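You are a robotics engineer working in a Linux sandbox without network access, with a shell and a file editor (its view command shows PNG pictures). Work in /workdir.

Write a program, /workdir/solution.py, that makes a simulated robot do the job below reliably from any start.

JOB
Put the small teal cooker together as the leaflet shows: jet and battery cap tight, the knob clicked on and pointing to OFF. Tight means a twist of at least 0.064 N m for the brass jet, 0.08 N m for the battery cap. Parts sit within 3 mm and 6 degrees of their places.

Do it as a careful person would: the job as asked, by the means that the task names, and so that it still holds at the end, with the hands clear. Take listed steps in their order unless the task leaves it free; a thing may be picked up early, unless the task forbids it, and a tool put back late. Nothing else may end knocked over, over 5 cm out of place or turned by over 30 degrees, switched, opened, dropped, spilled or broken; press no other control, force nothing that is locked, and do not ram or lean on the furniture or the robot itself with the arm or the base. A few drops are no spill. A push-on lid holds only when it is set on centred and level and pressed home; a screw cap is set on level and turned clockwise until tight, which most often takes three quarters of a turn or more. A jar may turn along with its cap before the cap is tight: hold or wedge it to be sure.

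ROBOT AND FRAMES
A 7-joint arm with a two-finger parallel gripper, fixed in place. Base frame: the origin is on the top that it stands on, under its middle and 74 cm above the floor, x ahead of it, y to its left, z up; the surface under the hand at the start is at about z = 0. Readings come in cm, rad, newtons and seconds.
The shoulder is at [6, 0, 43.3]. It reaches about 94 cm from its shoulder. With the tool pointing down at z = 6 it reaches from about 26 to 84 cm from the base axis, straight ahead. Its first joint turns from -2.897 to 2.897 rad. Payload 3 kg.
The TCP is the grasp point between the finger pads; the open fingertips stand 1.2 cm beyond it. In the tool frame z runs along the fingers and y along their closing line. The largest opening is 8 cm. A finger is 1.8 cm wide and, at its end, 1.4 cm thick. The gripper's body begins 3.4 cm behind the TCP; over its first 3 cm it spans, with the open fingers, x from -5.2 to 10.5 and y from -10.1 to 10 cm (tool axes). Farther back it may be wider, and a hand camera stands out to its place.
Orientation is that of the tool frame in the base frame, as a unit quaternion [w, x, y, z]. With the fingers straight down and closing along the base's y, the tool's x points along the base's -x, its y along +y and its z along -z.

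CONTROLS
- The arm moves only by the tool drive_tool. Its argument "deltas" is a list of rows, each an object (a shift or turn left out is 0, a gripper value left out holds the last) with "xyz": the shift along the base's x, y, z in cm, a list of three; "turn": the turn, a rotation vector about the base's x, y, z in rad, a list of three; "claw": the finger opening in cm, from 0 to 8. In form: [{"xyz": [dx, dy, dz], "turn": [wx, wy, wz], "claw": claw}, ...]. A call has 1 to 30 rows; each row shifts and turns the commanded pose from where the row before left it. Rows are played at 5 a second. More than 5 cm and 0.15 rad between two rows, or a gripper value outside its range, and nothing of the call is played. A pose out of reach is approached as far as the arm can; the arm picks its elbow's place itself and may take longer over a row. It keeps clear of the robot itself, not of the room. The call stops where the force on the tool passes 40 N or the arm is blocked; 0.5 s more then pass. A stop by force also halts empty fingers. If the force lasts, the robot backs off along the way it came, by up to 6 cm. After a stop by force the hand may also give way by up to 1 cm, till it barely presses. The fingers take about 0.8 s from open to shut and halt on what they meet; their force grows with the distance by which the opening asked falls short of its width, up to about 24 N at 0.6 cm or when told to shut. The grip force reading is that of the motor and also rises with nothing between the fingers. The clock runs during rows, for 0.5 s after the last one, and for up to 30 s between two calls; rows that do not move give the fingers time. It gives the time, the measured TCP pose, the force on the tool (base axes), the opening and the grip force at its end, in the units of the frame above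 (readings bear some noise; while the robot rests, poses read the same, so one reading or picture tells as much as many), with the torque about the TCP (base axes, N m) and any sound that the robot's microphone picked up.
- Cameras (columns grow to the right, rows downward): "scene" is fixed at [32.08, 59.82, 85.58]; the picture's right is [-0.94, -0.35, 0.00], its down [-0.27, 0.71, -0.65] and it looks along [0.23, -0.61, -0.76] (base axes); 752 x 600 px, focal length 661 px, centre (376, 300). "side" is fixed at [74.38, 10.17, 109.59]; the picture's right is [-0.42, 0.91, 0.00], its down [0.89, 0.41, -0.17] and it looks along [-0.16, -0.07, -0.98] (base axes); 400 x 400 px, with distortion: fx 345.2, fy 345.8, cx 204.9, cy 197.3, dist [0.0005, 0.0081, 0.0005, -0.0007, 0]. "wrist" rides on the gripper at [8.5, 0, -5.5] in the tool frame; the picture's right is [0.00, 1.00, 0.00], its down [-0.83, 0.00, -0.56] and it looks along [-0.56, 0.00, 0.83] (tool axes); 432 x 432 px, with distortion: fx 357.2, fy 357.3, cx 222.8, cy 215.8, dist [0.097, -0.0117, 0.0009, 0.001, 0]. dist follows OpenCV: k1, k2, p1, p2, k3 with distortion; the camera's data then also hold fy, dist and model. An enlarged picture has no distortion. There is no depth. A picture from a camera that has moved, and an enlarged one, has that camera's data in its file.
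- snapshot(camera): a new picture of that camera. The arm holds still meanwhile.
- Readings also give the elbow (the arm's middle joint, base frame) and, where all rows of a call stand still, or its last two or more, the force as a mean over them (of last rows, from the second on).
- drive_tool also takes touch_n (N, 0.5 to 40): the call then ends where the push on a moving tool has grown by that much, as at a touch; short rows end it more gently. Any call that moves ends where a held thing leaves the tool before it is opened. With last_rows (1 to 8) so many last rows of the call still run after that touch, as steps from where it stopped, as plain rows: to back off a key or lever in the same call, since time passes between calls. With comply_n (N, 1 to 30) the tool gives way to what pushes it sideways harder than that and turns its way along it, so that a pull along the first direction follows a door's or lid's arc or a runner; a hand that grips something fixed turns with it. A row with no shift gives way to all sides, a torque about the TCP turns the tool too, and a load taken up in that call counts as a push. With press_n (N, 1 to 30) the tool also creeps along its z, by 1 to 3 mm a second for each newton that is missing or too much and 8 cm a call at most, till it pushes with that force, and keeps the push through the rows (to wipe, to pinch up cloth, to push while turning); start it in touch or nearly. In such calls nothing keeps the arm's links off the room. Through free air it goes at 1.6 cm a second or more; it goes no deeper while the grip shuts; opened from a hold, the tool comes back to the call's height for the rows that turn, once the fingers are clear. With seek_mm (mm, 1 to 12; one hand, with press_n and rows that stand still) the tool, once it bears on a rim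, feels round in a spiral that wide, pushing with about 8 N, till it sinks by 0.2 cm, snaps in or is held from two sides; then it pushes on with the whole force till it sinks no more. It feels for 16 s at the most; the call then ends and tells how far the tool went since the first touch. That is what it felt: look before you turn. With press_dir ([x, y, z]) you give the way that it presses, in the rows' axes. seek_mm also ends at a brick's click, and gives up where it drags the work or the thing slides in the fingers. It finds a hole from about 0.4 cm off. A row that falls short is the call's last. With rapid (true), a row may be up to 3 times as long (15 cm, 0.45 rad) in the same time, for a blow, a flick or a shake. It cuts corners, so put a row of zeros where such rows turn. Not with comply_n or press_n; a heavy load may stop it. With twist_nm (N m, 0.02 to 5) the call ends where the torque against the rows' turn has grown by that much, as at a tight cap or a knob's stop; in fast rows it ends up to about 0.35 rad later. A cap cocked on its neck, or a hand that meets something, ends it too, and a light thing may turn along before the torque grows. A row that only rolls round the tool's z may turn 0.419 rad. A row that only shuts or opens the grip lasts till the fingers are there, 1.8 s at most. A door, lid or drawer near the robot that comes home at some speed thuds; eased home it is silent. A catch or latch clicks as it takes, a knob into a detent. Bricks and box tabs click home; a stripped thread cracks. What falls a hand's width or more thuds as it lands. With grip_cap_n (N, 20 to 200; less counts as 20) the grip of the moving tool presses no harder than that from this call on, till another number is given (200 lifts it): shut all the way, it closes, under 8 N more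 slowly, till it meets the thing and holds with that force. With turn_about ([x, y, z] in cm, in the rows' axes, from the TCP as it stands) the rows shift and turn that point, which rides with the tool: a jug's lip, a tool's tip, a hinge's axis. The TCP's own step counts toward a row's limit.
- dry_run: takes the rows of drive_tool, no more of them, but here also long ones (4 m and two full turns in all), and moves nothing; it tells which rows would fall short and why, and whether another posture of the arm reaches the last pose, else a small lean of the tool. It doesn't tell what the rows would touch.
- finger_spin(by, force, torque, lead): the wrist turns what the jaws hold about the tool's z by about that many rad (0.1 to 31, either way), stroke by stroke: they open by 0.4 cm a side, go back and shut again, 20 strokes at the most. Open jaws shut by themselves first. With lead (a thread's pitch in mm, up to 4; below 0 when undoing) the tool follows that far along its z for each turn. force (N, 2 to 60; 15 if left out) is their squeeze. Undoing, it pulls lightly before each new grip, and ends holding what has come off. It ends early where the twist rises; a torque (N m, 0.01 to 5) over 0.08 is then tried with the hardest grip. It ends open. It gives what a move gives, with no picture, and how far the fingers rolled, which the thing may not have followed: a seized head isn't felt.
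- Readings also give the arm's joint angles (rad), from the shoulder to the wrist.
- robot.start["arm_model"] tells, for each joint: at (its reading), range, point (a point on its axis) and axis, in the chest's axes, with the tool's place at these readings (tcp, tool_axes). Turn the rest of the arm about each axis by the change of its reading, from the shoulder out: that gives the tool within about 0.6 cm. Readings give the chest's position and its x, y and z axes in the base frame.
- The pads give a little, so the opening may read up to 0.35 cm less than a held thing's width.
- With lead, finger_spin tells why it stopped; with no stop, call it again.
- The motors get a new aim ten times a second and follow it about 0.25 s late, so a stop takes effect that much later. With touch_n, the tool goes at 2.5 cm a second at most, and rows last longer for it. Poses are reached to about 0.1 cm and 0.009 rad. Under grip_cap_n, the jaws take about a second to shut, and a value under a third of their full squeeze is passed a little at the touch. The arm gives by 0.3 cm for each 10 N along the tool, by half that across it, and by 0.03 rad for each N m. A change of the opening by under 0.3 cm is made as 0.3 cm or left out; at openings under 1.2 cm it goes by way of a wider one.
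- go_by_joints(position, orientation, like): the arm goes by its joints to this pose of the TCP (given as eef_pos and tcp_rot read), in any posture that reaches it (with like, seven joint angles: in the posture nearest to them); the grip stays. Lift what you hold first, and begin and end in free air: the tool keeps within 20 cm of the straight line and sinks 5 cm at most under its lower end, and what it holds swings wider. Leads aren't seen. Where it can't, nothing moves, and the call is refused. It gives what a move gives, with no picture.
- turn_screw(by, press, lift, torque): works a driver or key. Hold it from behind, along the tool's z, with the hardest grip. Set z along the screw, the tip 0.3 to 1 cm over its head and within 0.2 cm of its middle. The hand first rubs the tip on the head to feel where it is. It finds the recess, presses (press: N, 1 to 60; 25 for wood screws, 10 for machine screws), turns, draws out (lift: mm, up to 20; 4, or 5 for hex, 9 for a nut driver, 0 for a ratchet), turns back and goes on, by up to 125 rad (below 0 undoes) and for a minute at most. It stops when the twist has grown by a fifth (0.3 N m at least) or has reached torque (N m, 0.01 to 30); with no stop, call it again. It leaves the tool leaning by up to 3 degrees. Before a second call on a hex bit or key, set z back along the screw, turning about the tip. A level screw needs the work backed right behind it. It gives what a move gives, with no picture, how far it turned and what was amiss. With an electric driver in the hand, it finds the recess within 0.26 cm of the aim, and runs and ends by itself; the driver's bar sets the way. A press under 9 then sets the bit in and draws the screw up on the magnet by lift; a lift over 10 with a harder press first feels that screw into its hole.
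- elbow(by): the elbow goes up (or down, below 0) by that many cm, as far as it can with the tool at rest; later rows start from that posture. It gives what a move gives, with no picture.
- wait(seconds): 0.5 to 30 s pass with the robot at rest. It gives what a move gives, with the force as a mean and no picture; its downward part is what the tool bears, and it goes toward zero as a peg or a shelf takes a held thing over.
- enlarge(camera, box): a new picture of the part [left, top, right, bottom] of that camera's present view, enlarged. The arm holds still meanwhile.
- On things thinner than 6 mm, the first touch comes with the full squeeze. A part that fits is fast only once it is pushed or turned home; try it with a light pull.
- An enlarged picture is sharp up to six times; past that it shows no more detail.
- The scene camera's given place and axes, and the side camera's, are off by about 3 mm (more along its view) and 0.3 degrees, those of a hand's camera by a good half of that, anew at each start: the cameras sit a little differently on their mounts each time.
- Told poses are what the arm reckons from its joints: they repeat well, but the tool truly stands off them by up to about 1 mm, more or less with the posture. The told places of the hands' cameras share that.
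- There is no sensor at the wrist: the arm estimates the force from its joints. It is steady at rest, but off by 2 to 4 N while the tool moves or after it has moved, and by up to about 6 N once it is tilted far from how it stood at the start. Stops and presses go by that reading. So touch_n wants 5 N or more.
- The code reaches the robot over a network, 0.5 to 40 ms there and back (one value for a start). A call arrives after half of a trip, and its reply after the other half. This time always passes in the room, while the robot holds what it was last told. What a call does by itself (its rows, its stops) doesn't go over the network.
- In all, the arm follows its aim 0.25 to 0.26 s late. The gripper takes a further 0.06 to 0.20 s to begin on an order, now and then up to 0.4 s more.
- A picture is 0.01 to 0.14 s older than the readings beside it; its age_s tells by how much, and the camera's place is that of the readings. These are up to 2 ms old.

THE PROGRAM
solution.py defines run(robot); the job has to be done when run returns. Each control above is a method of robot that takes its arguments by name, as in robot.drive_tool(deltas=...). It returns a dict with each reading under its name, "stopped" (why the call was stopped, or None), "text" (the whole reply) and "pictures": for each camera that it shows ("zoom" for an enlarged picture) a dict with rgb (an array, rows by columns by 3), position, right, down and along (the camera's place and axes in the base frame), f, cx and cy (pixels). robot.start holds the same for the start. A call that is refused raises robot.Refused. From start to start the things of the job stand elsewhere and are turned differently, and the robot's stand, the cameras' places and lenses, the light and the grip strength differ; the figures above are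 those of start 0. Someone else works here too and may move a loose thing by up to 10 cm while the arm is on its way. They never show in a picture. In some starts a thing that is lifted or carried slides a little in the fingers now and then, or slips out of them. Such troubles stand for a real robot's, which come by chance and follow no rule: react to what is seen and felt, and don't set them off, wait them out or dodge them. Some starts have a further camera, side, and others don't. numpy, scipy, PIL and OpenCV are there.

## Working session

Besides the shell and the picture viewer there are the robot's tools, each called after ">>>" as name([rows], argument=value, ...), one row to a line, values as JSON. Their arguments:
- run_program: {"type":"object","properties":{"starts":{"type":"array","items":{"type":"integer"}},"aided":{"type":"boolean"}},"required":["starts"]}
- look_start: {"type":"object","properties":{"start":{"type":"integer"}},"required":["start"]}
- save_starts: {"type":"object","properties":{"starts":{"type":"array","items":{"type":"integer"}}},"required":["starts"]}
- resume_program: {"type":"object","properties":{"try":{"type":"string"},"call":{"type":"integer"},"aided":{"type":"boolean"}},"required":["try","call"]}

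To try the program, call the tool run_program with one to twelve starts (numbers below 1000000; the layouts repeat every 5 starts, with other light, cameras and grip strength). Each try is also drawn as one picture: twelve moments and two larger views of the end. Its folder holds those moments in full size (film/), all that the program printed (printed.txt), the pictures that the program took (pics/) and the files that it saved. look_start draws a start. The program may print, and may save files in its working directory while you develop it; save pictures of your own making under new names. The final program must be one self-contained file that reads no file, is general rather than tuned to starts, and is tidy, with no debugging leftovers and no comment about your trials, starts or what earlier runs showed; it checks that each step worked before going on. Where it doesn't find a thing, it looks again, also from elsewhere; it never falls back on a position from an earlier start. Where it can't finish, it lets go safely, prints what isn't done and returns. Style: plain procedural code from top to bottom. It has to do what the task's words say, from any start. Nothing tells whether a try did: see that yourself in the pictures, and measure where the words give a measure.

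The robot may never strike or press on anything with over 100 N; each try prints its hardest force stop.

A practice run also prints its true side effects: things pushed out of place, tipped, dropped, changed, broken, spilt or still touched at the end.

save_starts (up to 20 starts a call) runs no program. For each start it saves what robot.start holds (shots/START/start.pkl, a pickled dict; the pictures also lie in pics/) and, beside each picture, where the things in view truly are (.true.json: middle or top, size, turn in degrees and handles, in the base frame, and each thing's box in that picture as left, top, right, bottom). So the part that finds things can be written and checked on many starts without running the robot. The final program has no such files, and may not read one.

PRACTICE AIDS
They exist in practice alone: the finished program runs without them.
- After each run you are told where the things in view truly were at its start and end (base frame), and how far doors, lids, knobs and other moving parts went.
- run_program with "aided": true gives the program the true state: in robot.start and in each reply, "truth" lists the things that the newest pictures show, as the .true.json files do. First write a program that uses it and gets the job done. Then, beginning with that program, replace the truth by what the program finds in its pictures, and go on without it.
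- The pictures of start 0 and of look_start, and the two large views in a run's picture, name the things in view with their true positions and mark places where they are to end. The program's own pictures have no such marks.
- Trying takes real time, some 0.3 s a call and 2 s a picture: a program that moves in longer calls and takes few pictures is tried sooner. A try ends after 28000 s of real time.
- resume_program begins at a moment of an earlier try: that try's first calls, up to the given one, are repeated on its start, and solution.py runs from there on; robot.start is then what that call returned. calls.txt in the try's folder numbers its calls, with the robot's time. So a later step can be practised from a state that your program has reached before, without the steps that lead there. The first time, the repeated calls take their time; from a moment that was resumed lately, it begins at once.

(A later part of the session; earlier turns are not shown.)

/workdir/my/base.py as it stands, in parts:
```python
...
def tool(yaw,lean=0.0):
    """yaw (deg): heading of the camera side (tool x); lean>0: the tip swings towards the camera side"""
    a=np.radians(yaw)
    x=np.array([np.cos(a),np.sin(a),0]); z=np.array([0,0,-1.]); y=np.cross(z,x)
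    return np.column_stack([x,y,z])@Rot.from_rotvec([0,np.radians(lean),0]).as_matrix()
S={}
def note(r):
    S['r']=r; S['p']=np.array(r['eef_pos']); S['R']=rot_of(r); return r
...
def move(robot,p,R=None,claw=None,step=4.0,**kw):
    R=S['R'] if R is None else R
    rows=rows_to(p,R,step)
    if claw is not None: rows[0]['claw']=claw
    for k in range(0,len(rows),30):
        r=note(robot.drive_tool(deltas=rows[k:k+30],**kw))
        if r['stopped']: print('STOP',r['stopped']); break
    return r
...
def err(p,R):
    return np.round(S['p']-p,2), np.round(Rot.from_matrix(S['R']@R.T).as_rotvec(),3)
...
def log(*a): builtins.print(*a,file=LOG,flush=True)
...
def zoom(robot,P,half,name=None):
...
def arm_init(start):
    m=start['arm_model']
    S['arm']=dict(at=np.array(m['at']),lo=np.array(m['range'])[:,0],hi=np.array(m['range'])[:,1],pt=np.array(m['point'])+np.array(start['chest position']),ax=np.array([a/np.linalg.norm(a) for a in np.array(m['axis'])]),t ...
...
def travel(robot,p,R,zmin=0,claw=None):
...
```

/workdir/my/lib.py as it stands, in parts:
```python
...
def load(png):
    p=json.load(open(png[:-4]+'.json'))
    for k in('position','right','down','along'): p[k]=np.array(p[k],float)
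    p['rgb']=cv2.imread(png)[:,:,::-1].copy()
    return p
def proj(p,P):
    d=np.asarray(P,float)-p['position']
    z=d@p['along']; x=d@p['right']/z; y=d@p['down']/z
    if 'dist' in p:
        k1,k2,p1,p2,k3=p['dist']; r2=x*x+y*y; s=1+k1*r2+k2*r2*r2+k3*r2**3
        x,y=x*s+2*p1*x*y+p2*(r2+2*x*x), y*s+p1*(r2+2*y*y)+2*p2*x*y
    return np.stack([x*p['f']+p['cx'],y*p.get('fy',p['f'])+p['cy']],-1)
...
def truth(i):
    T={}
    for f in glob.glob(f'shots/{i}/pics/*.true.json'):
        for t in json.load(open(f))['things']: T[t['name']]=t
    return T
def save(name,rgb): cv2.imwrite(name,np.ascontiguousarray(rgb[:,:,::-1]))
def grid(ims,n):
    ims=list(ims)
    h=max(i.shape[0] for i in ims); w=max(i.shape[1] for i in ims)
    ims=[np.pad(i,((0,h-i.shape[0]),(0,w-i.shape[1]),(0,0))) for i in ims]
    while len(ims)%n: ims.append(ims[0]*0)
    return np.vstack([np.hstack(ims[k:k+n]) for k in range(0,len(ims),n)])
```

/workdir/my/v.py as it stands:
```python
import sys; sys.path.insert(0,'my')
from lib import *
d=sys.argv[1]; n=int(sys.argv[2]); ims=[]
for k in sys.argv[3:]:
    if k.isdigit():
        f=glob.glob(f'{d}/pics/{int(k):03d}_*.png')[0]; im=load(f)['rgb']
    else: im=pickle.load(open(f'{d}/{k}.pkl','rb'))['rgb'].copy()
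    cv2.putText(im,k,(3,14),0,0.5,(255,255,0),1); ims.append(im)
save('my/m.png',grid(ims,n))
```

View /workdir/my/m.png

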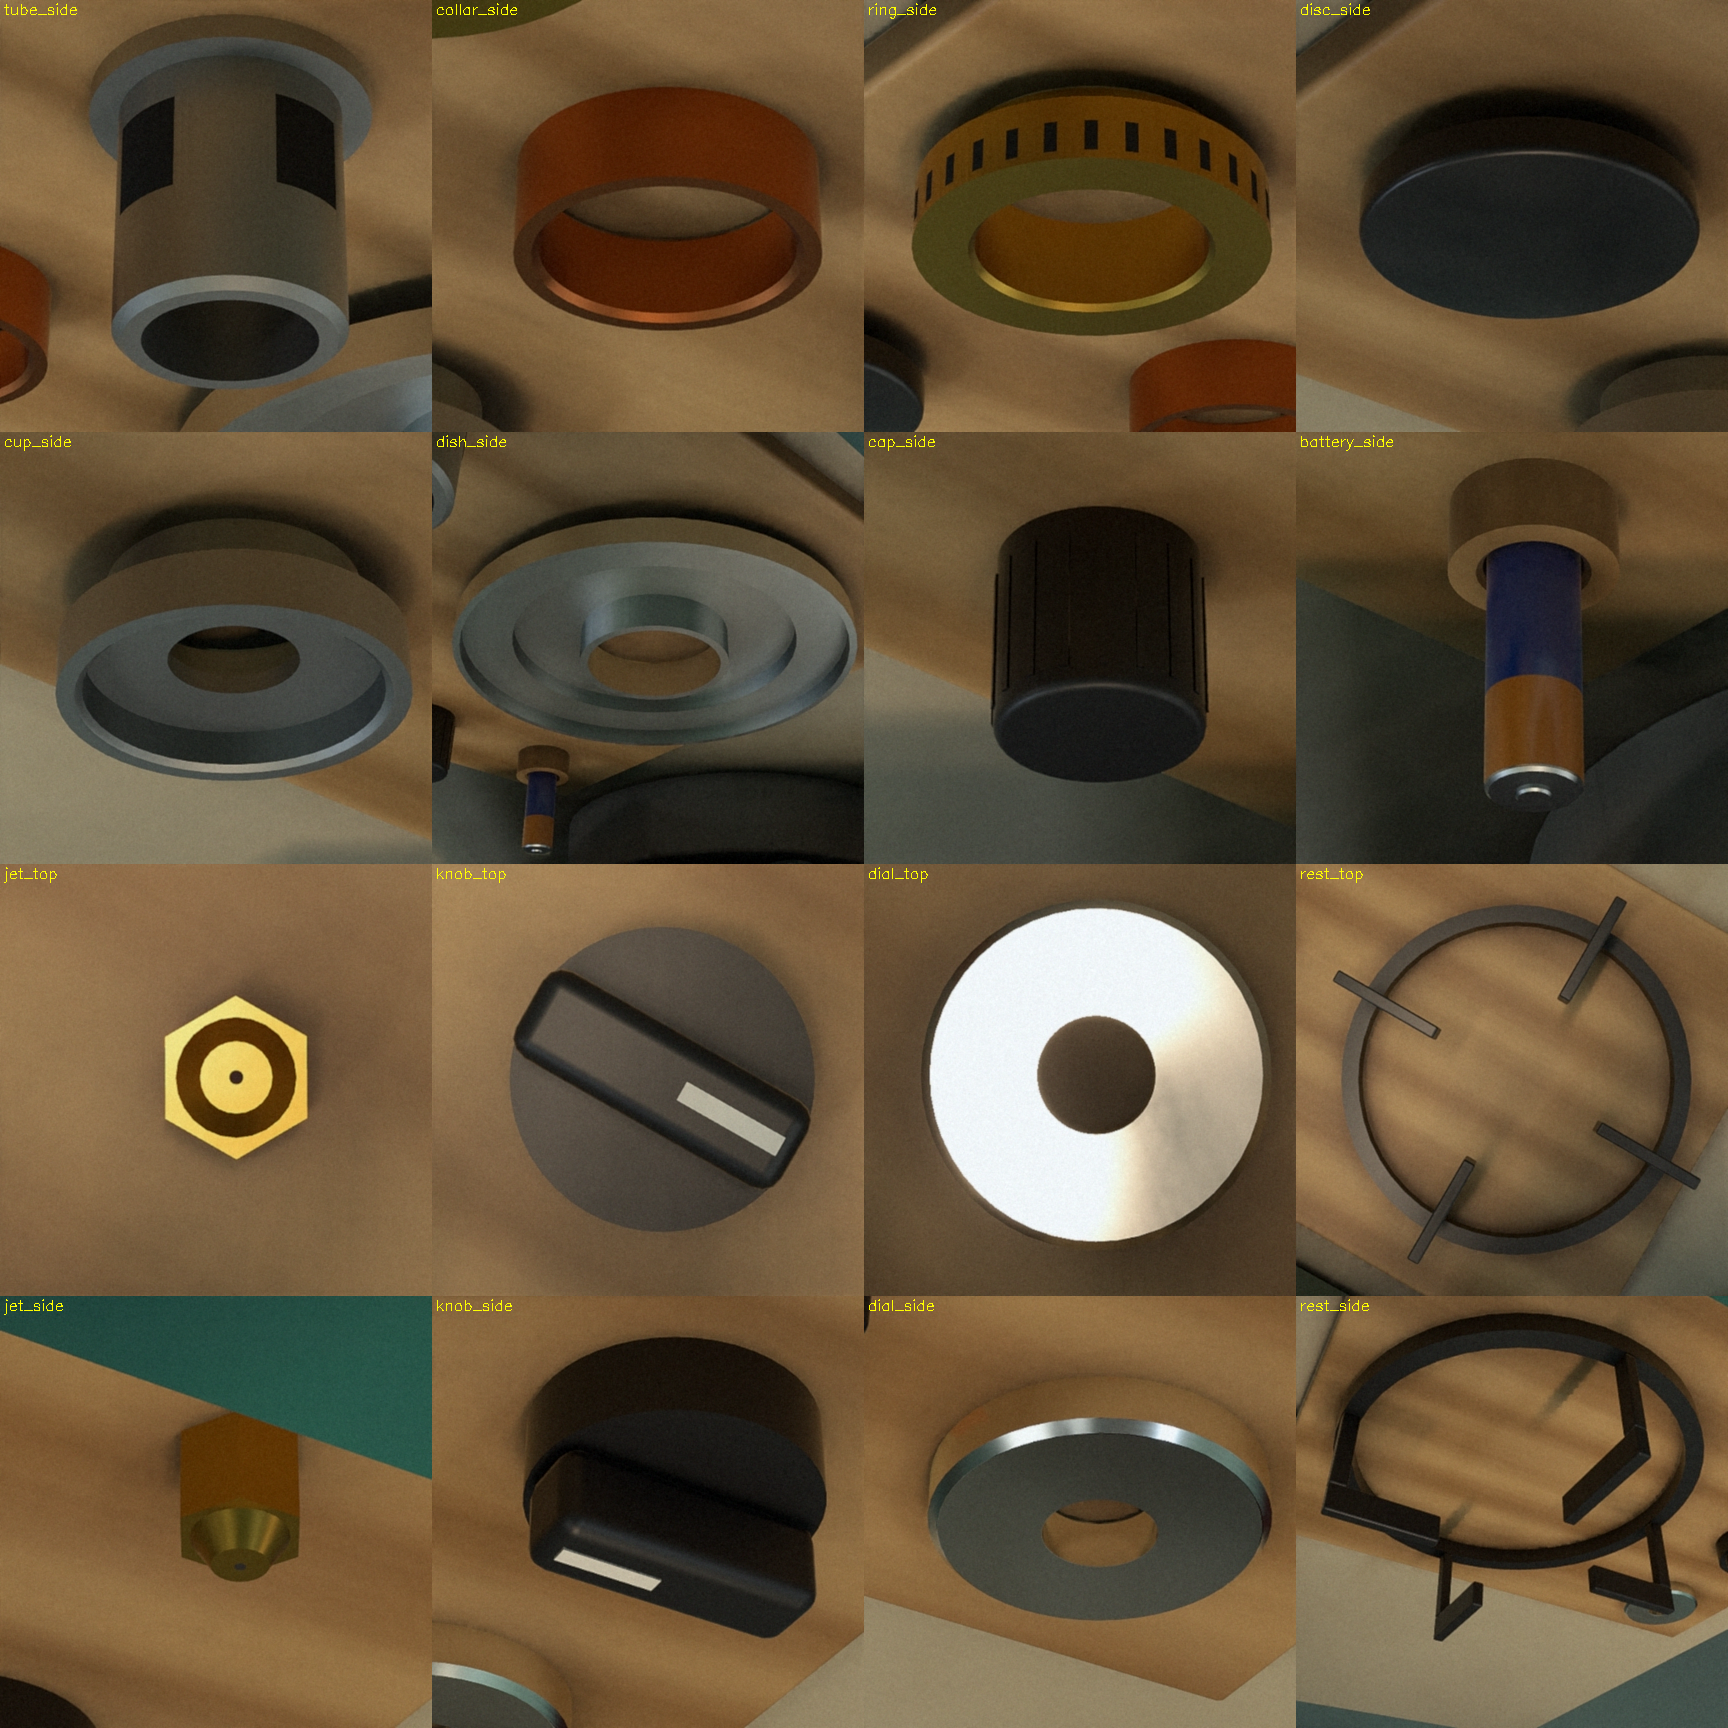

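```bash
cd /workdir; cat > my/meas.py <<'E'
import sys; sys.path.insert(0,'my')
from lib import *
from scipy.ndimage import map_coordinates, maximum_filter
from scipy.optimize import minimize
def grad(p,s=1.0):
    im=np.sqrt(p['rgb'].astype(np.float32)+4); im=cv2.GaussianBlur(im,(0,0),s)
    gx=cv2.Sobel(im,cv2.CV_32F,1,0)/8; gy=cv2.Sobel(im,cv2.CV_32F,0,1)/8
    return np.dstack([(gx*gx).sum(2),(gx*gy).sum(2),(gy*gy).sum(2)])
A=np.linspace(0,2*np.pi,180,endpoint=False)
def cs(p,G,c,r,z,A=A,cap=0.25):
    r=np.atleast_1d(r)[:,None]
    P=np.stack([c[0]+r*np.cos(A),c[1]+r*np.sin(A),z+0*r*A],-1)
    T=np.stack([-np.sin(A),np.cos(A),0*A],-1)
    u=proj(p,P); t=proj(p,P+0.01*T)-u; t/=np.linalg.norm(t,axis=-1,keepdims=True)
    g=[map_coordinates(G[...,k],[u[...,1]-.5,u[...,0]-.5],order=1) for k in range(3)]
    nx,ny=t[...,1],-t[...,0]
    n=np.sqrt(np.maximum(0,g[0]*nx*nx+2*g[1]*nx*ny+g[2]*ny*ny)); tt=np.sqrt(np.maximum(0,g[0]+g[2]-n*n))
    return ((n-tt)/(n+cap)).mean(1)
def fit(p,c,r,z,free_r=True):
    best=None
    G=grad(p,3)
    for dx in np.arange(-.5,.51,.06):
        for dy in np.arange(-.5,.51,.06):
            s=cs(p,G,[c[0]+dx,c[1]+dy],r,z)[0]
            if best is None or s>best[0]: best=(s,c[0]+dx,c[1]+dy)
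    x=np.array([best[1],best[2],r])
    for s in (2,1):
        G=grad(p,s)
        x=minimize(lambda x:-cs(p,G,x,x[2] if free_r else r,z)[0],x,method='Nelder-Mead',options=dict(initial_simplex=np.vstack([x,x+0.02*np.eye(3)]),xatol=1e-3)).x
    return x
if __name__=='__main__':
    T=truth(0)
    L=[('tube','mixing tube',1.25,5.2),('collar','copper air collar',2.15,2.4),('ring','brass flame ring',2.9,2.7),('disc','black burner disc',2.8,2.2),('cup','burner cup',2.9,3.1),('dish','spill dish',7.35,2.6),('cap','battery cap',1.44,3.7),('battery','spark battery',.62,5.9),('jet','brass jet',.33,2.7),('knob','pointer knob',2.1,2.3),('dial','chrome dial ring',2.5,1.9),('rest','black pot rest',8.2,1.9)]
    for k,n,r,z in L:
        f=glob.glob(f'runs/00[56]_start0/{k}_top.pkl')[0]; p=pickle.load(open(f,'rb'))
        x=fit(p,T[n]['centre'],r,z); G=grad(p)
        rs=np.arange(0.1,max(r*1.8,2.3) if r<4 else r*1.1,0.005); s=cs(p,G,x,rs,z)
        pk=[(round(rs[i],3),round(s[i],2)) for i in range(1,len(rs)-1) if s[i]==s[max(0,i-6):i+7].max() and s[i]>0.15]
        print(k,np.round(x[:2]-T[n]['centre'][:2],2),'camz %.2f'%p['position'][2],'z',z,' '.join('%.3f(%.2f)'%q for q in pk))
E
python3 my/meas.py
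```

```text
tube [-0.05  0.28] camz 25.01 z 5.2 1.065(0.48) 1.170(0.20) 1.290(0.87) 1.570(0.81) 1.705(0.75) 1.825(0.68)
collar [-0.13  0.29] camz 23.79 z 2.4 1.585(0.15) 1.690(0.55) 1.790(0.58) 1.895(0.81) 2.150(0.74)
ring [-0.03  0.27] camz 23.88 z 2.7 1.770(0.59) 1.905(0.68) 2.015(0.86) 2.930(0.76)
disc [-0.08  0.28] camz 23.79 z 2.2 2.805(0.82)
cup [-0.06  0.2 ] camz 24.07 z 3.1 0.950(0.15) 1.060(0.86) 2.415(0.51) 2.490(0.53) 2.620(0.76) 2.935(0.75)
dish [-0.11  0.24] camz 23.82 z 2.6 2.150(0.21) 2.460(0.83) 2.780(0.24) 4.795(0.19) 4.990(0.68) 5.140(0.68) 6.705(0.24) 6.900(0.68) 7.105(0.77) 7.375(0.80)
cap [-0.09  0.28] camz 24.39 z 3.7 1.445(0.70)
battery [-0.03  0.18] camz 25.60 z 5.9 0.230(0.85) 0.270(0.85) 0.660(0.86) 1.110(0.26)
jet [ 0.04 -0.16] camz 23.97 z 2.7 0.360(0.89) 0.590(0.88) 0.725(0.49)
knob [ 0.01 -0.11] camz 24.44 z 2.3 2.120(0.64)
dial [ 0.07 -0.12] camz 23.45 z 1.9 0.880(0.89) 2.485(0.89) 2.615(0.51)
rest [-0.01 -0.2 ] camz 34.35 z 1.9 8.350(0.68) 8.585(0.68)
```

```bash
cd /workdir; cat > my/meas2.py <<'E'
import sys; sys.path.insert(0,'my')
from meas import *
T=truth(0)
def C(n): return T[n]['centre']
L=[('tube',C('mixing tube'),1.28,5.2,2.4,.8,5.4),('collar',C('copper air collar'),2.135,2.4,2.4,.8,2.6),('ring',C('brass flame ring'),2.9,2.7,3.1,.8,2.9),('disc',C('black burner disc'),2.79,2.2,3,.8,2.7),('cup',C('burner cup'),2.91,3.1,3.1,.8,3.3),('dish',C('spill dish'),7.33,2.6,7.6,.8,2.9),('cap',C('battery cap'),1.43,3.7,1.8,.8,4),('battery',C('spark battery'),.65,5.9,1.5,.8,6.2),('jet',C('brass jet'),.36,2.7,1,.8,2.9),('knob',C('pointer knob'),2.1,1.0,2.4,.8,3),('dial',C('chrome dial ring'),2.47,1.9,2.9,.8,2.1),('rest',C('black pot rest'),8.2,1.9,9,.8,2.5)]
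for k,c,r,z,rm,z0,z1 in L:
    p=pickle.load(open(f'runs/006_start0/{k}_side.pkl','rb'))
    x=fit(p,c,r,z); G=grad(p)
    d=p['position'][:2]-x[:2]; a0=np.arctan2(d[1],d[0])
    print(k,np.round(x[:2]-c[:2],2),'r %.3f'%x[2])
    rs=np.arange(0.15,rm,0.01); zs=np.arange(z0,z1,0.02)
    for nm,aa in (('near',a0+np.linspace(-1.3,1.3,60)),('far',a0+np.pi+np.linspace(-1.3,1.3,60))):
        M=np.array([cs(p,G,x,rs,zz,aa) for zz in zs])
        pk=np.argwhere((M==maximum_filter(M,(9,9)))&(M>0.36))
        print('    ',nm,' '.join('(%.2f,%.2f|%.2f)'%(rs[j],zs[i]-1,M[i,j]) for i,j in pk if 0<i<len(zs)-1))
E
python3 my/meas2.py
```

```text
tube [ 0.07 -0.18] r 1.277
     near (2.17,-0.02|0.61) (1.72,0.38|0.60) (2.17,0.38|0.67) (1.69,0.94|0.50) (1.70,2.46|0.43) (0.34,3.26|0.50) (0.46,3.32|0.47) (0.18,3.44|0.41) (0.71,3.46|0.41) (0.26,3.48|0.43) (0.79,3.50|0.39) (0.46,3.58|0.38) (0.92,3.58|0.41) (0.21,3.62|0.52) (0.29,3.64|0.49) (0.57,3.64|0.38) (1.03,3.64|0.43) (0.36,3.68|0.48) (0.70,3.72|0.37) (1.16,3.72|0.44) (0.52,3.76|0.47) (0.82,3.78|0.40) (0.59,3.80|0.47) (0.69,3.86|0.47) (0.95,3.86|0.40) (0.78,3.90|0.53) (1.04,3.90|0.40) (1.15,3.96|0.39) (1.70,4.04|0.82) (1.28,4.20|0.87) (1.55,4.20|0.66)
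     far (0.53,2.84|0.38) (0.46,2.88|0.37) (0.33,2.94|0.40) (0.25,2.98|0.41) (0.15,3.02|0.43) (0.29,3.22|0.38) (0.15,3.28|0.43) (0.22,3.42|0.48) (1.78,3.94|0.50) (1.59,4.18|0.60) (1.28,4.20|0.86)
collar [ 0.02 -0.16] r 2.133
     near (2.12,-0.02|0.74) (0.16,0.32|0.43) (0.32,0.40|0.45) (0.54,0.54|0.37) (0.34,1.26|0.36) (1.89,1.40|0.62) (2.13,1.40|0.55)
     far (1.88,-0.06|0.41) (1.82,0.06|0.42) (0.28,0.08|0.37) (1.65,0.10|0.41) (0.16,0.14|0.44) (1.54,0.24|0.46) (1.34,0.36|0.45) (1.18,0.46|0.46) (1.07,0.52|0.41) (0.89,0.62|0.40) (0.69,0.74|0.38) (0.54,0.76|0.38) (0.59,0.80|0.37) (0.41,0.90|0.38) (0.33,0.96|0.39) (2.30,1.00|0.39) (2.18,1.06|0.37) (1.78,1.30|0.83) (2.13,1.40|0.85) (1.87,1.42|0.76) (1.42,1.52|0.51)
ring [ 0.16 -0.14] r 2.903
     near (2.23,-0.08|0.55) (2.67,-0.08|0.57) (2.38,0.04|0.57) (2.85,0.06|0.55) (2.45,0.10|0.56) (2.97,0.14|0.53) (2.55,0.18|0.54) (2.62,0.26|0.54) (2.72,0.34|0.54) (0.16,0.56|0.40) (2.90,0.58|0.69) (0.25,0.60|0.43) (0.25,1.26|0.37) (0.35,1.30|0.37) (2.00,1.70|0.60) (2.90,1.70|0.51)
     far (1.76,0.10|0.47) (1.71,0.14|0.47) (1.65,0.18|0.46) (1.45,0.30|0.42) (0.26,0.34|0.37) (1.08,0.52|0.38) (0.80,0.68|0.43) (0.57,0.82|0.39) (0.47,0.86|0.40) (0.37,0.92|0.43) (0.28,0.98|0.43) (0.15,1.04|0.41) (2.40,1.30|0.39) (2.31,1.36|0.40) (1.89,1.60|0.83) (2.90,1.70|0.81) (1.99,1.72|0.77)
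disc [ 0.13 -0.14] r 2.762
     near (2.43,-0.16|0.49) (0.77,-0.12|0.46) (2.54,-0.08|0.50) (0.85,-0.06|0.46) (1.09,0.10|0.41) (2.80,0.10|0.50) (2.88,0.12|0.50) (1.22,0.18|0.41) (1.39,0.28|0.41) (1.45,0.34|0.41) (1.55,0.38|0.39) (1.68,0.48|0.41) (1.90,0.60|0.41) (2.79,0.60|0.47) (1.96,0.66|0.42) (2.10,0.74|0.45) (2.15,0.78|0.46) (2.36,0.92|0.52) (2.62,1.10|0.62) (2.76,1.20|0.71)
     far (2.76,1.20|0.84) (2.17,1.54|0.49) (2.05,1.60|0.48)
cup [ 0.03 -0.19] r 2.916
     near (2.36,-0.16|0.37) (2.68,-0.16|0.36) (2.82,-0.04|0.40) (2.17,0.00|0.70) (0.15,0.34|0.36) (0.20,0.36|0.36) (0.20,0.78|0.45) (0.33,0.84|0.38) (0.53,0.96|0.39) (0.63,1.02|0.39) (2.89,1.06|0.59) (0.79,1.12|0.52) (0.26,1.28|0.42) (1.09,1.34|0.83) (2.37,1.72|0.37) (2.45,1.78|0.38) (2.52,1.82|0.38) (0.20,2.08|0.41) (2.92,2.10|0.63)
     far (0.17,0.14|0.39) (0.18,0.56|0.41) (0.41,0.68|0.39) (0.31,0.72|0.42) (0.69,0.76|0.41) (0.18,0.80|0.37) (0.51,0.86|0.45) (0.29,0.96|0.48) (0.15,1.04|0.45) (1.11,1.34|0.76) (2.50,1.34|0.66) (2.18,1.54|0.41) (0.71,1.60|0.48) (0.55,1.68|0.48) (0.42,1.76|0.46) (0.33,1.80|0.44) (0.26,1.84|0.44) (3.09,1.84|0.52) (0.21,1.86|0.44) (2.51,1.98|0.86) (2.92,2.10|0.77) (2.60,2.12|0.77)
dish [ 0.05 -0.19] r 7.323
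     near (7.13,-0.06|0.56) (2.34,-0.04|0.42) (6.61,0.02|0.44) (0.33,0.04|0.45) (7.24,0.08|0.54) (2.57,0.14|0.42) (6.75,0.14|0.47) (0.59,0.22|0.39) (2.79,0.32|0.46) (0.55,0.40|0.37) (0.94,0.44|0.44) (0.74,0.50|0.41) (1.29,0.66|0.46) (1.04,0.68|0.37) (7.32,0.68|0.77) (1.47,0.78|0.46) (1.61,0.84|0.47) (1.73,0.92|0.47) (1.88,1.20|0.36) (2.20,1.24|0.55) (7.11,1.40|0.53) (2.72,1.58|0.61) (2.47,1.62|0.71) (7.34,1.62|0.69) (2.79,1.84|0.52)
     far (0.15,-0.02|0.37) (5.27,0.28|0.46) (5.22,0.32|0.45) (1.93,0.42|0.40) (1.84,0.48|0.39) (4.53,0.68|0.37) (4.37,0.78|0.36) (1.22,0.82|0.37) (5.35,0.90|0.48) (1.06,0.92|0.36) (7.08,0.94|0.48) (3.99,0.98|0.39) (3.93,1.02|0.39) (3.77,1.10|0.38) (0.63,1.16|0.42) (3.54,1.22|0.37) (6.44,1.24|0.38) (0.39,1.32|0.42) (3.33,1.32|0.39) (0.29,1.38|0.42) (6.07,1.44|0.39) (0.17,1.46|0.41) (5.79,1.56|0.37) (2.47,1.58|0.61) (7.36,1.58|0.63) (2.71,1.64|0.50) (3.82,1.70|0.36) (5.54,1.70|0.36) (2.57,1.74|0.49) (6.77,1.84|0.57)
cap [-0.04 -0.18] r 1.422
     near (1.46,-0.08|0.81) (0.17,2.06|0.47) (0.22,2.08|0.49) (0.43,2.12|0.47) (0.35,2.14|0.46) (0.57,2.20|0.51) (0.70,2.26|0.48) (0.81,2.32|0.49) (0.86,2.36|0.50) (1.05,2.48|0.53) (1.20,2.56|0.56) (1.36,2.74|0.63) (1.66,2.94|0.40)
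     far (0.42,1.66|0.37) (0.26,1.74|0.41) (1.73,2.52|0.42) (1.40,2.72|0.82)
battery [ 0.04 -0.23] r 0.633
     near (1.31,-0.04|0.67) (0.15,0.36|0.37) (0.32,0.46|0.40) (0.47,0.56|0.41) (0.58,0.64|0.40) (0.18,0.70|0.53) (0.27,0.76|0.52) (0.33,0.78|0.52) (0.84,0.82|0.42) (0.93,0.88|0.41) (0.51,0.90|0.57) (0.87,1.16|0.82) (1.31,1.16|0.74) (0.29,3.10|0.50) (0.42,3.18|0.54) (0.71,3.36|0.74) (0.21,4.56|0.62) (0.38,4.66|0.64) (0.61,4.74|0.72) (0.69,4.80|0.71) (0.58,4.86|0.75) (0.22,4.92|0.78)
     far (0.17,0.16|0.41) (0.26,0.42|0.38) (0.15,0.48|0.43) (0.15,2.86|0.39) (0.35,4.30|0.37) (0.50,4.32|0.38) (0.20,4.34|0.38) (0.41,4.36|0.39) (0.15,4.50|0.50) (0.70,4.86|0.41) (0.61,4.92|0.37) (0.17,5.14|0.38)
jet [0.  0.3] r 0.341
     near (0.55,-0.16|0.48) (0.66,-0.06|0.46) (0.75,0.02|0.47) (0.82,0.08|0.47) (0.95,0.20|0.43) (0.35,1.08|0.38) (0.61,1.30|0.51) (0.34,1.70|0.43)
     far (0.35,1.70|0.82)
knob [-0.04  0.31] r 2.102
     near (2.11,0.00|0.78) (2.13,1.28|0.50)
     far 
dial [-0.01  0.29] r 2.457
     near (1.49,0.10|0.37) (1.69,0.26|0.38) (1.83,0.38|0.38) (1.91,0.44|0.39) (2.33,0.48|0.46) (2.18,0.66|0.44) (2.60,0.72|0.75) (0.89,0.90|0.53) (2.46,0.90|0.74)
     far (0.80,0.16|0.57) (0.61,0.30|0.59) (0.37,0.46|0.54) (0.26,0.52|0.51) (0.16,0.62|0.49) (2.79,0.66|0.45) (2.46,0.90|0.77) (0.86,0.92|0.60) (0.70,1.04|0.52)
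rest [-0.58  0.4 ] r 7.907
     near (8.99,0.04|0.61) (7.46,0.32|0.37) (7.68,0.62|0.40) (7.91,0.92|0.46) (8.99,1.14|0.40)
     far (8.55,0.38|0.63) (8.17,0.68|0.61) (7.96,0.80|0.61) (7.69,1.02|0.59) (7.37,1.24|0.58) (8.56,1.36|0.45) (7.04,1.46|0.55)
```

```bash
cd /workdir; cat > my/meas3.py <<'E'
import sys; sys.path.insert(0,'my')
from meas import *
from scipy.optimize import least_squares
from scipy.spatial.transform import Rotation as Rot
T=truth(0)
def C(n): return T[n]['centre']
L=[('tube',C('mixing tube'),1.28,5.2),('collar',C('copper air collar'),2.135,2.4),('ring',C('brass flame ring'),2.9,2.7),('cup',C('burner cup'),2.91,3.1),('dish',C('spill dish'),7.33,2.6),('jet',C('brass jet'),.35,2.7),('dial',C('chrome dial ring'),2.47,1.9),
 ('boss',[49.1,-9.5],1.09,4.5),('stem',[53.2,5.2],.25,8.3),('btube',[63.1,-4.4],1.05,7.5),('stud',[48.5,-1.7],.2,6.6)]
obs=[]
for k,c,r,z in L:
    for f in glob.glob(f'runs/00[56]_start0/{k}_*.pkl'):
        if '005' in f and 'side' in f: continue
        p=pickle.load(open(f,'rb'))
        x=fit(p,c,r,z); s=cs(p,grad(p),x,x[2],z)[0]
        print(k,f[-12:],np.round(x,3),round(s,2))
        obs.append((k,p,np.array([x[0],x[1],z]),x[2]))
names=[l[0] for l in L]
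def res(v,show=False):
    out=[]
    for k,p,P,r in obs:
        i=names.index(k); Q=v[6+3*i:9+3*i]
        d=P-p['position']; D=np.linalg.norm(d); d/=D
        o=p['position']+p['R']@v[:3]; d=Rot.from_rotvec(p['R']@v[3:6]).apply(d)
        e=(Q-o)-d*((Q-o)@d); out+=list(e/0.03)
        if show: print(k,np.round(e,3),'r=%.3f'%(r*np.linalg.norm(Q-o)/D))
    out+=list(v[:3]/0.2)+list(v[3:6]/0.003)
    return np.array(out)
v0=np.r_[np.zeros(6),np.concatenate([[l[1][0],l[1][1],l[3]] for l in L])]
s=least_squares(res,v0,loss='soft_l1'); res(s.x,True); print(np.round(s.x[:6],4))
for i,k in enumerate(names): print(k,np.round(s.x[6+3*i:9+3*i],3),L[i][1],L[i][3])
np.save('my/cal0.npy',s.x[:6])
E
python3 my/meas3.py
```

```text
tube ube_side.pkl [39.97  11.416  1.277] 0.86
tube tube_top.pkl [39.845 11.879  1.288] 0.87
collar lar_side.pkl [33.717 16.744  2.133] 0.72
collar llar_top.pkl [33.567 17.185  2.148] 0.74
ring ing_side.pkl [42.259 19.655  2.903] 0.69
ring ring_top.pkl [42.066 20.074  2.929] 0.76
cup cup_side.pkl [26.226 22.108  2.916] 0.7
cup /cup_top.pkl [26.138 22.499  2.933] 0.75
dish ish_side.pkl [27.752  5.212  7.323] 0.65
dish dish_top.pkl [27.592  5.638  7.376] 0.8
jet jet_side.pkl [ 71.003 -13.395   0.341] 0.57
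jet /jet_top.pkl [ 71.04  -13.856   0.359] 0.89
dial ial_side.pkl [ 82.992 -25.411   2.457] 0.72
dial dial_top.pkl [ 83.071 -25.82    2.485] 0.89
boss boss_top.pkl [48.58  -9.425  1.086] 0.87
boss ss_side2.pkl [ 48.703 -10.014   1.235] 0.74
boss oss_side.pkl [49.115 -9.407  1.08 ] 0.68
stem tem_side.pkl [53.017  5.434  0.247] 0.35
stem stem_top.pkl [53.21   5.359  0.247] 0.87
stem em_side2.pkl [53.455  5.104  0.237] 0.77
btube ube_side.pkl [63.538 -4.39   1.075] 0.74
btube tube_top.pkl [63.218 -4.388  1.078] 0.65
btube be_side2.pkl [63.367 -4.923  1.076] 0.77
stud tud_side.pkl [48.278 -1.6    0.223] 0.47
stud stud_top.pkl [48.5   -1.472  0.207] 0.89
stud ud_side2.pkl [48.643 -1.906  0.199] 0.79
tube [-0.     0.018  0.   ] r=1.278
tube [ 0.    -0.018 -0.   ] r=1.284
collar [-0.     0.006  0.   ] r=2.137
collar [ 0.    -0.006 -0.   ] r=2.144
ring [ 0.    -0.005 -0.   ] r=2.913
ring [-0.     0.005  0.   ] r=2.927
cup [ 0.    -0.019 -0.   ] r=2.914
cup [-0.     0.019  0.   ] r=2.924
dish [ 0.    -0.001 -0.   ] r=7.338
dish [-0.     0.001  0.   ] r=7.364
jet [-0.001 -0.005  0.   ] r=0.342
jet [ 0.001  0.005 -0.   ] r=0.359
dial [ 0.005  0.024 -0.001] r=2.466
dial [-0.005 -0.024  0.   ] r=2.485
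boss [0.072 0.017 0.   ] r=1.064
boss [-0.004 -0.033  0.036] r=1.208
boss [-0.04   0.007 -0.04 ] r=1.054
stem [ 0.038 -0.07   0.036] r=0.248
stem [-0.034  0.005 -0.001] r=0.247
stem [-0.001  0.034 -0.034] r=0.238
btube [-0.014  0.005 -0.014] r=1.057
btube [0.034 0.001 0.001] r=1.062
btube [-0.011 -0.007  0.013] r=1.058
stud [0.043 0.008 0.042] r=0.223
stud [-0.101 -0.122 -0.002] r=0.207
stud [ 0.004  0.033 -0.035] r=0.198
[-0.0582 -0.1933  0.023   0.0004 -0.0002  0.0008]
tube [39.886 11.651  5.203] [39.9, 11.6, 3.1] 5.2
collar [33.608 16.968  2.385] [33.7, 16.9, 1.7] 2.4
ring [42.106 19.868  2.662] [42.1, 19.8, 1.9] 2.7
cup [26.179 22.307  3.119] [26.2, 22.3, 2.1] 3.1
dish [27.633  5.428  2.581] [27.7, 5.4, 1.8] 2.6
jet [ 71.057 -13.637   2.669] [71.0, -13.7, 1.9] 2.7
dial [ 83.081 -25.63    1.849] [83.0, -25.7, 1.5] 1.9
boss [48.691 -9.627  4.9  ] [49.1, -9.5] 4.5
stem [53.218  5.154  8.233] [53.2, 5.2] 8.3
btube [63.282 -4.608  7.778] [63.1, -4.4] 7.5
stud [48.439 -1.805  6.58 ] [48.5, -1.7] 6.6
```

```bash
cd /workdir; cat > my/meas4.py <<'E'
import sys; sys.path.insert(0,'my')
from meas import *
from scipy.spatial.transform import Rotation as Rot
cal=np.load('my/cal0.npy')
def ld(f):
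    p=pickle.load(open(f,'rb')); p['position']=p['position']+p['R']@cal[:3]; M=Rot.from_rotvec(p['R']@cal[3:]).as_matrix()
    for k in('right','down','along'): p[k]=M@p[k]
    return p
L=[('boss',[48.6,-9.6],1.09,4.0,1.5,2.5,5.2),('stem',[53.2,5.15],.25,8.3,1,5.8,8.6),('btube',[63.25,-4.6],1.06,7.8,1.3,5.8,8.2),('stud',[48.45,-1.78],.2,6.6,.6,5.8,7)]
for k,c,r,z,rm,z0,z1 in L:
    p=ld(f'runs/006_start0/{k}_top.pkl'); x=fit(p,c,r,z); print(k,x)
    G=grad(p); rs=np.arange(0.1,rm,0.005); s=cs(p,G,x,rs,z)
    print('   top',[(round(float(rs[i]),3),round(float(s[i]),2)) for i in range(1,len(rs)-1) if s[i]==s[max(0,i-6):i+7].max() and s[i]>0.25])
    for v in ('side','side2'):
      p=ld(f'runs/006_start0/{k}_{v}.pkl'); G=grad(p)
      d=p['position'][:2]-x[:2]; a0=np.arctan2(d[1],d[0])
      rs=np.arange(0.15,rm,0.01); zs=np.arange(z0,z1,0.02)
      for nm,aa in (('near',a0+np.linspace(-1.4,1.4,60)),('far',a0+np.pi+np.linspace(-1.4,1.4,60))):
        M=np.array([cs(p,G,x,rs,zz,aa) for zz in zs])
        pk=np.argwhere((M==maximum_filter(M,(15,15)))&(M>0.5))
        print('    ',v,nm,' '.join('(%.2f,%.2f|%.2f)'%(rs[j],zs[i],M[i,j]) for i,j in pk if 0<i<len(zs)-1))
p=ld('runs/005_start0/cooker_top.pkl')
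a=np.radians(136); o=np.array([48.6,-9.6,0]); U=np.array([np.cos(a),np.sin(a),0]); V=np.array([-np.sin(a),np.cos(a),0])
def rect(p,o,z,u0,u1,v0,v1,res):
    X,Y=np.meshgrid(np.arange(u0,u1,res),np.arange(v1,v0,-res)); P=o+X[...,None]*U+Y[...,None]*V; P[...,2]=z
    uv=(proj(p,P)-.5).astype(np.float32); im=cv2.remap(p['rgb'],uv[...,0],uv[...,1],cv2.INTER_CUBIC)
    for g in range(int(np.ceil(u0)),int(u1)):
        if g%2==0: im[::6,int(round((g-u0)/res))]=(255,255,255) if g else (255,0,0)
    for g in range(int(np.ceil(v0))+1,int(v1)):
        if g%2==0: im[int(round((v1-g)/res)),::6]=(255,255,255) if g else (255,0,0)
    return im
a1=rect(p,o,6.0,-15,15,-21,13,0.04)
a=np.radians(135);U=np.array([np.cos(a),np.sin(a),0]); V=np.array([-np.sin(a),np.cos(a),0])
p=ld('runs/006_start0/rest_top.pkl'); 
for z in (1.9,2.0):
    x=fit(p,[65.6,-31.6],8.4,z); G=grad(p); rs=np.arange(7,10,0.005); s=cs(p,G,x,rs,z)
    print('   rest',x,[(round(float(rs[i]),3),round(float(s[i]),2)) for i in range(1,len(rs)-1) if s[i]==s[max(0,i-6):i+7].max() and s[i]>0.25])
a2=rect(p,np.array([x[0],x[1],0]),7.6,-11,11,-11,11,0.03)
save('my/m.png',grid([a1,a2],2))
p=ld('runs/006_start0/rest_side.pkl'); G=grad(p)
d=p['position'][:2]-x[:2]; a0=np.arctan2(d[1],d[0])
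rs=np.arange(7.8,9.8,0.01); zs=np.arange(0.8,2.6,0.02)
for nm,aa in (('near',a0+np.linspace(-1.4,1.4,60)),('far',a0+np.pi+np.linspace(-1.4,1.4,60))):
        M=np.array([cs(p,G,x,rs,zz,aa) for zz in zs])
        pk=np.argwhere((M==maximum_filter(M,(15,15)))&(M>0.35))
        print('    ',v,nm,' '.join('(%.2f,%.2f|%.2f)'%(rs[j],zs[i],M[i,j]) for i,j in pk if 0<i<len(zs)-1))
E
python3 my/meas4.py
```

```text
boss [48.61931001 -9.62828061  1.108197  ]
   top [(0.225, 0.85), (0.32, 0.83), (1.11, 0.87), (1.25, 0.79)]
     side near (1.19,4.02|0.60) (1.20,4.88|0.78) (1.04,5.04|0.58) (0.30,5.08|0.64)
     side far (1.19,4.90|0.73) (1.05,5.04|0.74)
     side2 near (1.16,3.90|0.53) (1.27,4.00|0.54) (1.14,4.72|0.56) (1.24,4.82|0.55) (0.16,4.86|0.53)
     side2 far (1.12,4.90|0.71)
stem [53.24938252  5.14622204  0.24593323]
   top [(0.245, 0.87), (0.35, 0.79), (0.71, 0.73)]
     side near (0.78,6.20|0.63) (0.80,7.06|0.69) (0.34,8.22|0.62)
     side far (0.28,8.30|0.68)
     side2 near (0.79,6.16|0.69) (0.79,7.00|0.70) (0.32,7.10|0.62) (0.70,7.12|0.70) (0.31,8.14|0.66) (0.24,8.30|0.71)
     side2 far (0.33,8.22|0.69) (0.23,8.30|0.73)
btube [63.24683906 -4.60975897  1.06067068]
   top [(0.55, 0.29), (0.685, 0.32), (0.79, 0.58), (0.87, 0.83), (1.06, 0.65)]
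     side near (1.05,6.22|0.75) (0.79,7.76|0.78) (1.06,7.84|0.69)
     side far (0.79,7.76|0.82) (1.05,7.84|0.78)
     side2 near (1.02,6.08|0.62) (0.83,7.70|0.82) (1.08,7.76|0.64)
     side2 far (0.85,7.60|0.64) (0.75,7.70|0.62) (1.02,7.78|0.60)
stud [48.54050799 -1.68440906  0.20715583]
   top [(0.205, 0.89), (0.405, 0.5)]
     side near (0.37,6.52|0.56)
     side far (0.25,6.76|0.54) (0.15,6.84|0.54)
     side2 near (0.36,6.50|0.67) (0.20,6.78|0.69)
     side2 far (0.40,6.58|0.60) (0.19,6.78|0.80)
   rest [ 65.48406171 -31.5878388    8.45206192] [(8.27, 0.5), (8.45, 0.62), (9.49, 0.4)]
   rest [ 65.70918344 -31.42754416   8.43059512] [(8.22, 0.45), (8.43, 0.65), (9.525, 0.34)]
     side2 near (7.97,1.16|0.37) (9.74,1.28|0.56) (8.19,1.44|0.50) (8.52,1.88|0.60) (9.41,1.90|0.48) (9.61,2.18|0.43) (8.95,2.52|0.40)
     side2 far (8.43,1.10|0.63) (8.30,1.20|0.63) (7.88,1.52|0.60) (8.93,1.74|0.36) (9.64,1.82|0.64) (8.46,2.04|0.43) (9.34,2.04|0.67) (9.24,2.12|0.67) (9.11,2.22|0.67) (8.18,2.24|0.44) (7.89,2.46|0.41) (8.78,2.46|0.65)
```

View /workdir/my/m.png

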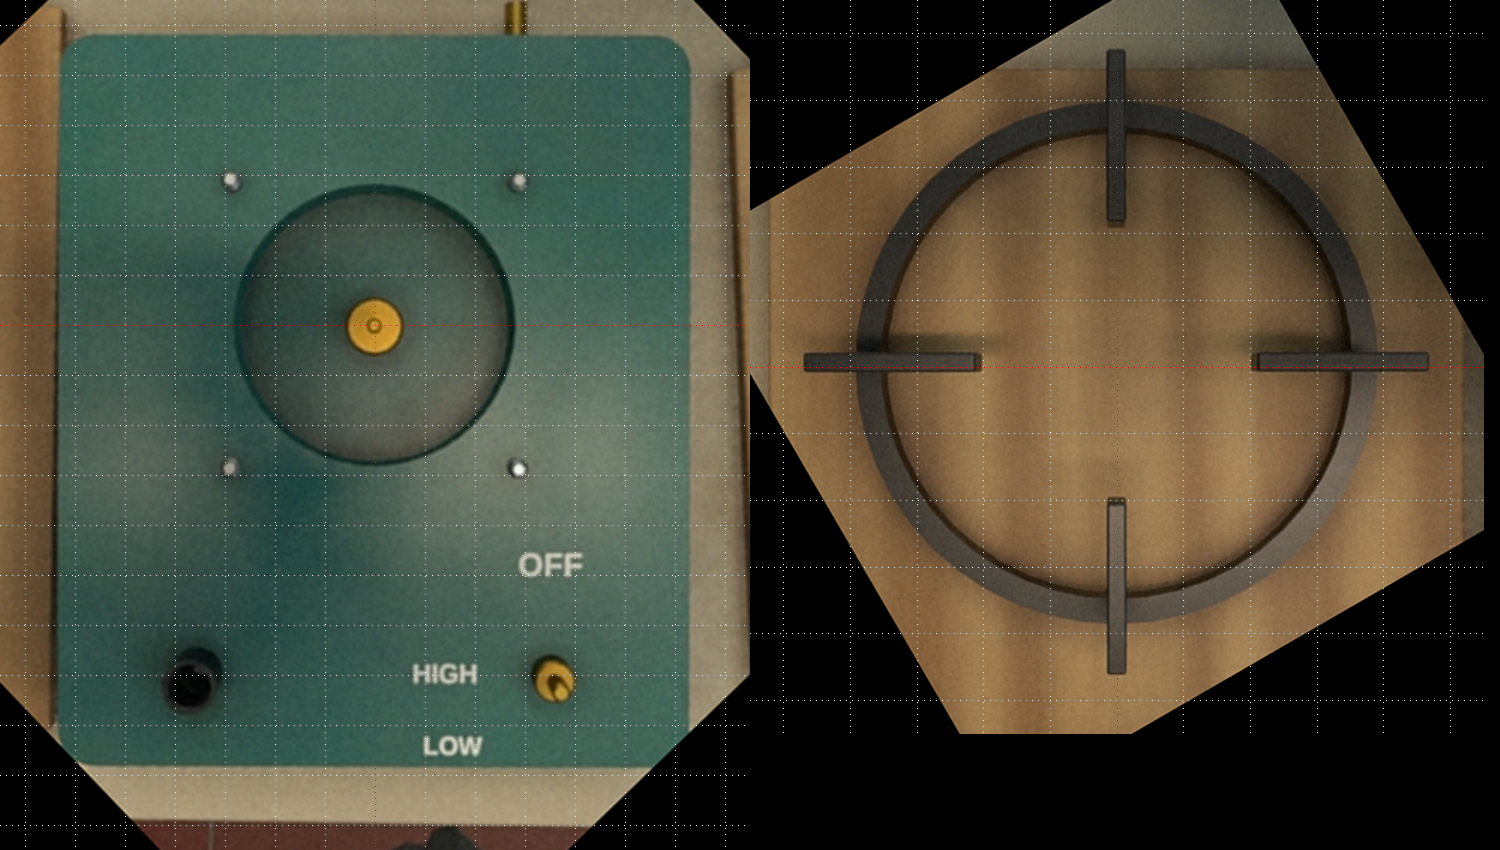

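```bash
cd /workdir
cat >> my/base.py <<'E'
def brief(r):
    return '; '.join(l for l in r['text'].split('\n') if not l.startswith(('chest','elbow','joints allow','tcp_rot')))
def things(robot):
    r=robot.snapshot(camera='scene'); return {t['name']:t for t in r['truth']}
def rows(robot,deltas,**kw):
    r=note(robot.drive_tool(deltas=deltas,**kw)); log('   ',kw,brief(r)); return r
def down(robot,dz,step=0.3,**kw):
    n=int(np.ceil(abs(dz)/step)); return rows(robot,[{'xyz':[0,0,-dz/n]}]*n,**kw)
def grip(robot,c,**kw): return rows(robot,[{'claw':c},{}],**kw)
def settle(robot,p,R):
    for k in range(3):
        r=move(robot,p,R); log('   settle',err(p,R))
        if np.linalg.norm(S['p']-p)<0.035: break
def szoom(robot,P,half,name):
    q=robot.start['pictures']['scene']; uv=proj(q,P); h=half/((np.asarray(P)-q['position'])@q['along'])*q['f']
    r=robot.enlarge(camera='scene',box=[int(uv[0]-h),int(uv[1]-h),int(uv[0]+h),int(uv[1]+h)])
    pickle.dump(r['pictures']['zoom'],open(name+'.pkl','wb'))
    return {t['name']:t for t in r['truth']}
def sh(T,n): log('   TRUTH',n,{k:v for k,v in T.get(n,{}).items() if k not in('name','size')})
E
cat > my/e1.py <<'E'
def run(robot):
    note(robot.start); arm_init(robot.start)
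    T={t['name']:t for t in robot.start['truth']}
    B=np.array([48.62,-9.63,0]); J=np.array([71.05,-13.64,0]); Z=np.array([0,0,1.])
    R=tool(165)
    move(robot,[50,-5,35],tool(180))
    travel(robot,J+8*Z,R,zmin=20,claw=3.0)
    settle(robot,J+4*Z,R); zoom(robot,J+2*Z,2.5,'a')
    settle(robot,J+2.45*Z,R); zoom(robot,J+2*Z,2.5,'b')
    grip(robot,0); zoom(robot,J+2*Z,2.5,'c')
    move(robot,J+14*Z,R); log(brief(S['r']))
    move(robot,B+14*Z,R); settle(robot,B+8.2*Z,R); zoom(robot,B+6.5*Z,2.5,'d')
    down(robot,1.8,0.1,touch_n=5); zoom(robot,B+6*Z,2.5,'e')
    sh(szoom(robot,B+6*Z,5,'f'),'brass jet')
    for k in range(3):
        r=note(robot.finger_spin(by=20,force=15,torque=0.1,lead=1.0)); log(brief(r))
        zoom(robot,B+6*Z,2.5,'g%d'%k)
        sh(szoom(robot,B+6*Z,5,'h%d'%k),'brass jet')
    move(robot,S['p']+10*Z)
E
cat my/base.py my/e1.py > solution.py
```

```text
(no output)
```

>>> run_program(starts=[0], aided=true)

```text
start 0: the program ran to its end; ended at 135 s after 31 calls; force stops 0; side effects: none; picture: runs/007_start0/film.png
truly, at the start (base frame, cm): small teal cooker middle [49.9, -8.3, 4.2], turned 136.0 degrees; mixing tube middle [39.9, 11.6, 3.1], turned 138.0 degrees; copper air collar middle [33.7, 16.9, 1.7], turned 138.0 degrees; spill dish middle [27.7, 5.4, 1.8], turned 138.0 degrees; burner cup middle [26.2, 22.3, 2.1], turned 138.0 degrees; brass flame ring middle [42.1, 19.8, 1.9], turned 138.0 degrees; black burner disc middle [35.0, 25.9, 1.7], turned 138.0 degrees; black pot rest middle [65.6, -31.6, 4.3], turned 135.0 degrees; spark battery middle [15.4, 11.0, 3.5], turned 138.0 degrees; chrome dial ring middle [83.0, -25.7, 1.5], turned 135.0 degrees; brass jet middle [71.0, -13.7, 1.9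], turned 135.0 degrees; battery cap middle [20.0, 16.0, 2.4], turned 138.0 degrees; pointer knob middle [76.9, -19.6, 2.3], turned 135.0 degrees; cooker leaflet middle [29.3, -29.4, 13.3], turned 132.0 degrees
truly, at the end (base frame, cm): small teal cooker middle [49.9, -8.3, 4.2], turned 136.0 degrees; mixing tube middle [39.9, 11.6, 3.1], turned 138.0 degrees; copper air collar middle [33.7, 16.9, 1.7], turned 138.0 degrees; spill dish middle [27.7, 5.4, 1.8], turned 138.0 degrees; burner cup middle [26.2, 22.3, 2.1], turned 138.0 degrees; brass flame ring middle [42.1, 19.8, 1.9], turned 138.0 degrees; black burner disc middle [35.0, 25.9, 1.7], turned 138.0 degrees; black pot rest middle [65.6, -31.6, 4.3], turned 135.0 degrees; spark battery middle [15.4, 11.0, 3.5], turned 138.0 degrees; chrome dial ring middle [83.0, -25.7, 1.5], turned 135.0 degrees; brass jet middle [48.6, -9.7, 5.9], turned 135.0 degrees; battery cap middle [20.0, 16.0, 2.4], turned 138.0 degrees; pointer knob middle [76.9, -19.6, 2.3], turned 135.0 degrees; cooker leaflet middle [29.3, -29.4, 13.3], turned 132.0 degrees; cooker parts board middle [69.4, -27.7, 0.5], turned 135.0 degrees; cooker parts board middle [30.0, 14.0, 1.1], turned 138.0 degrees
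```

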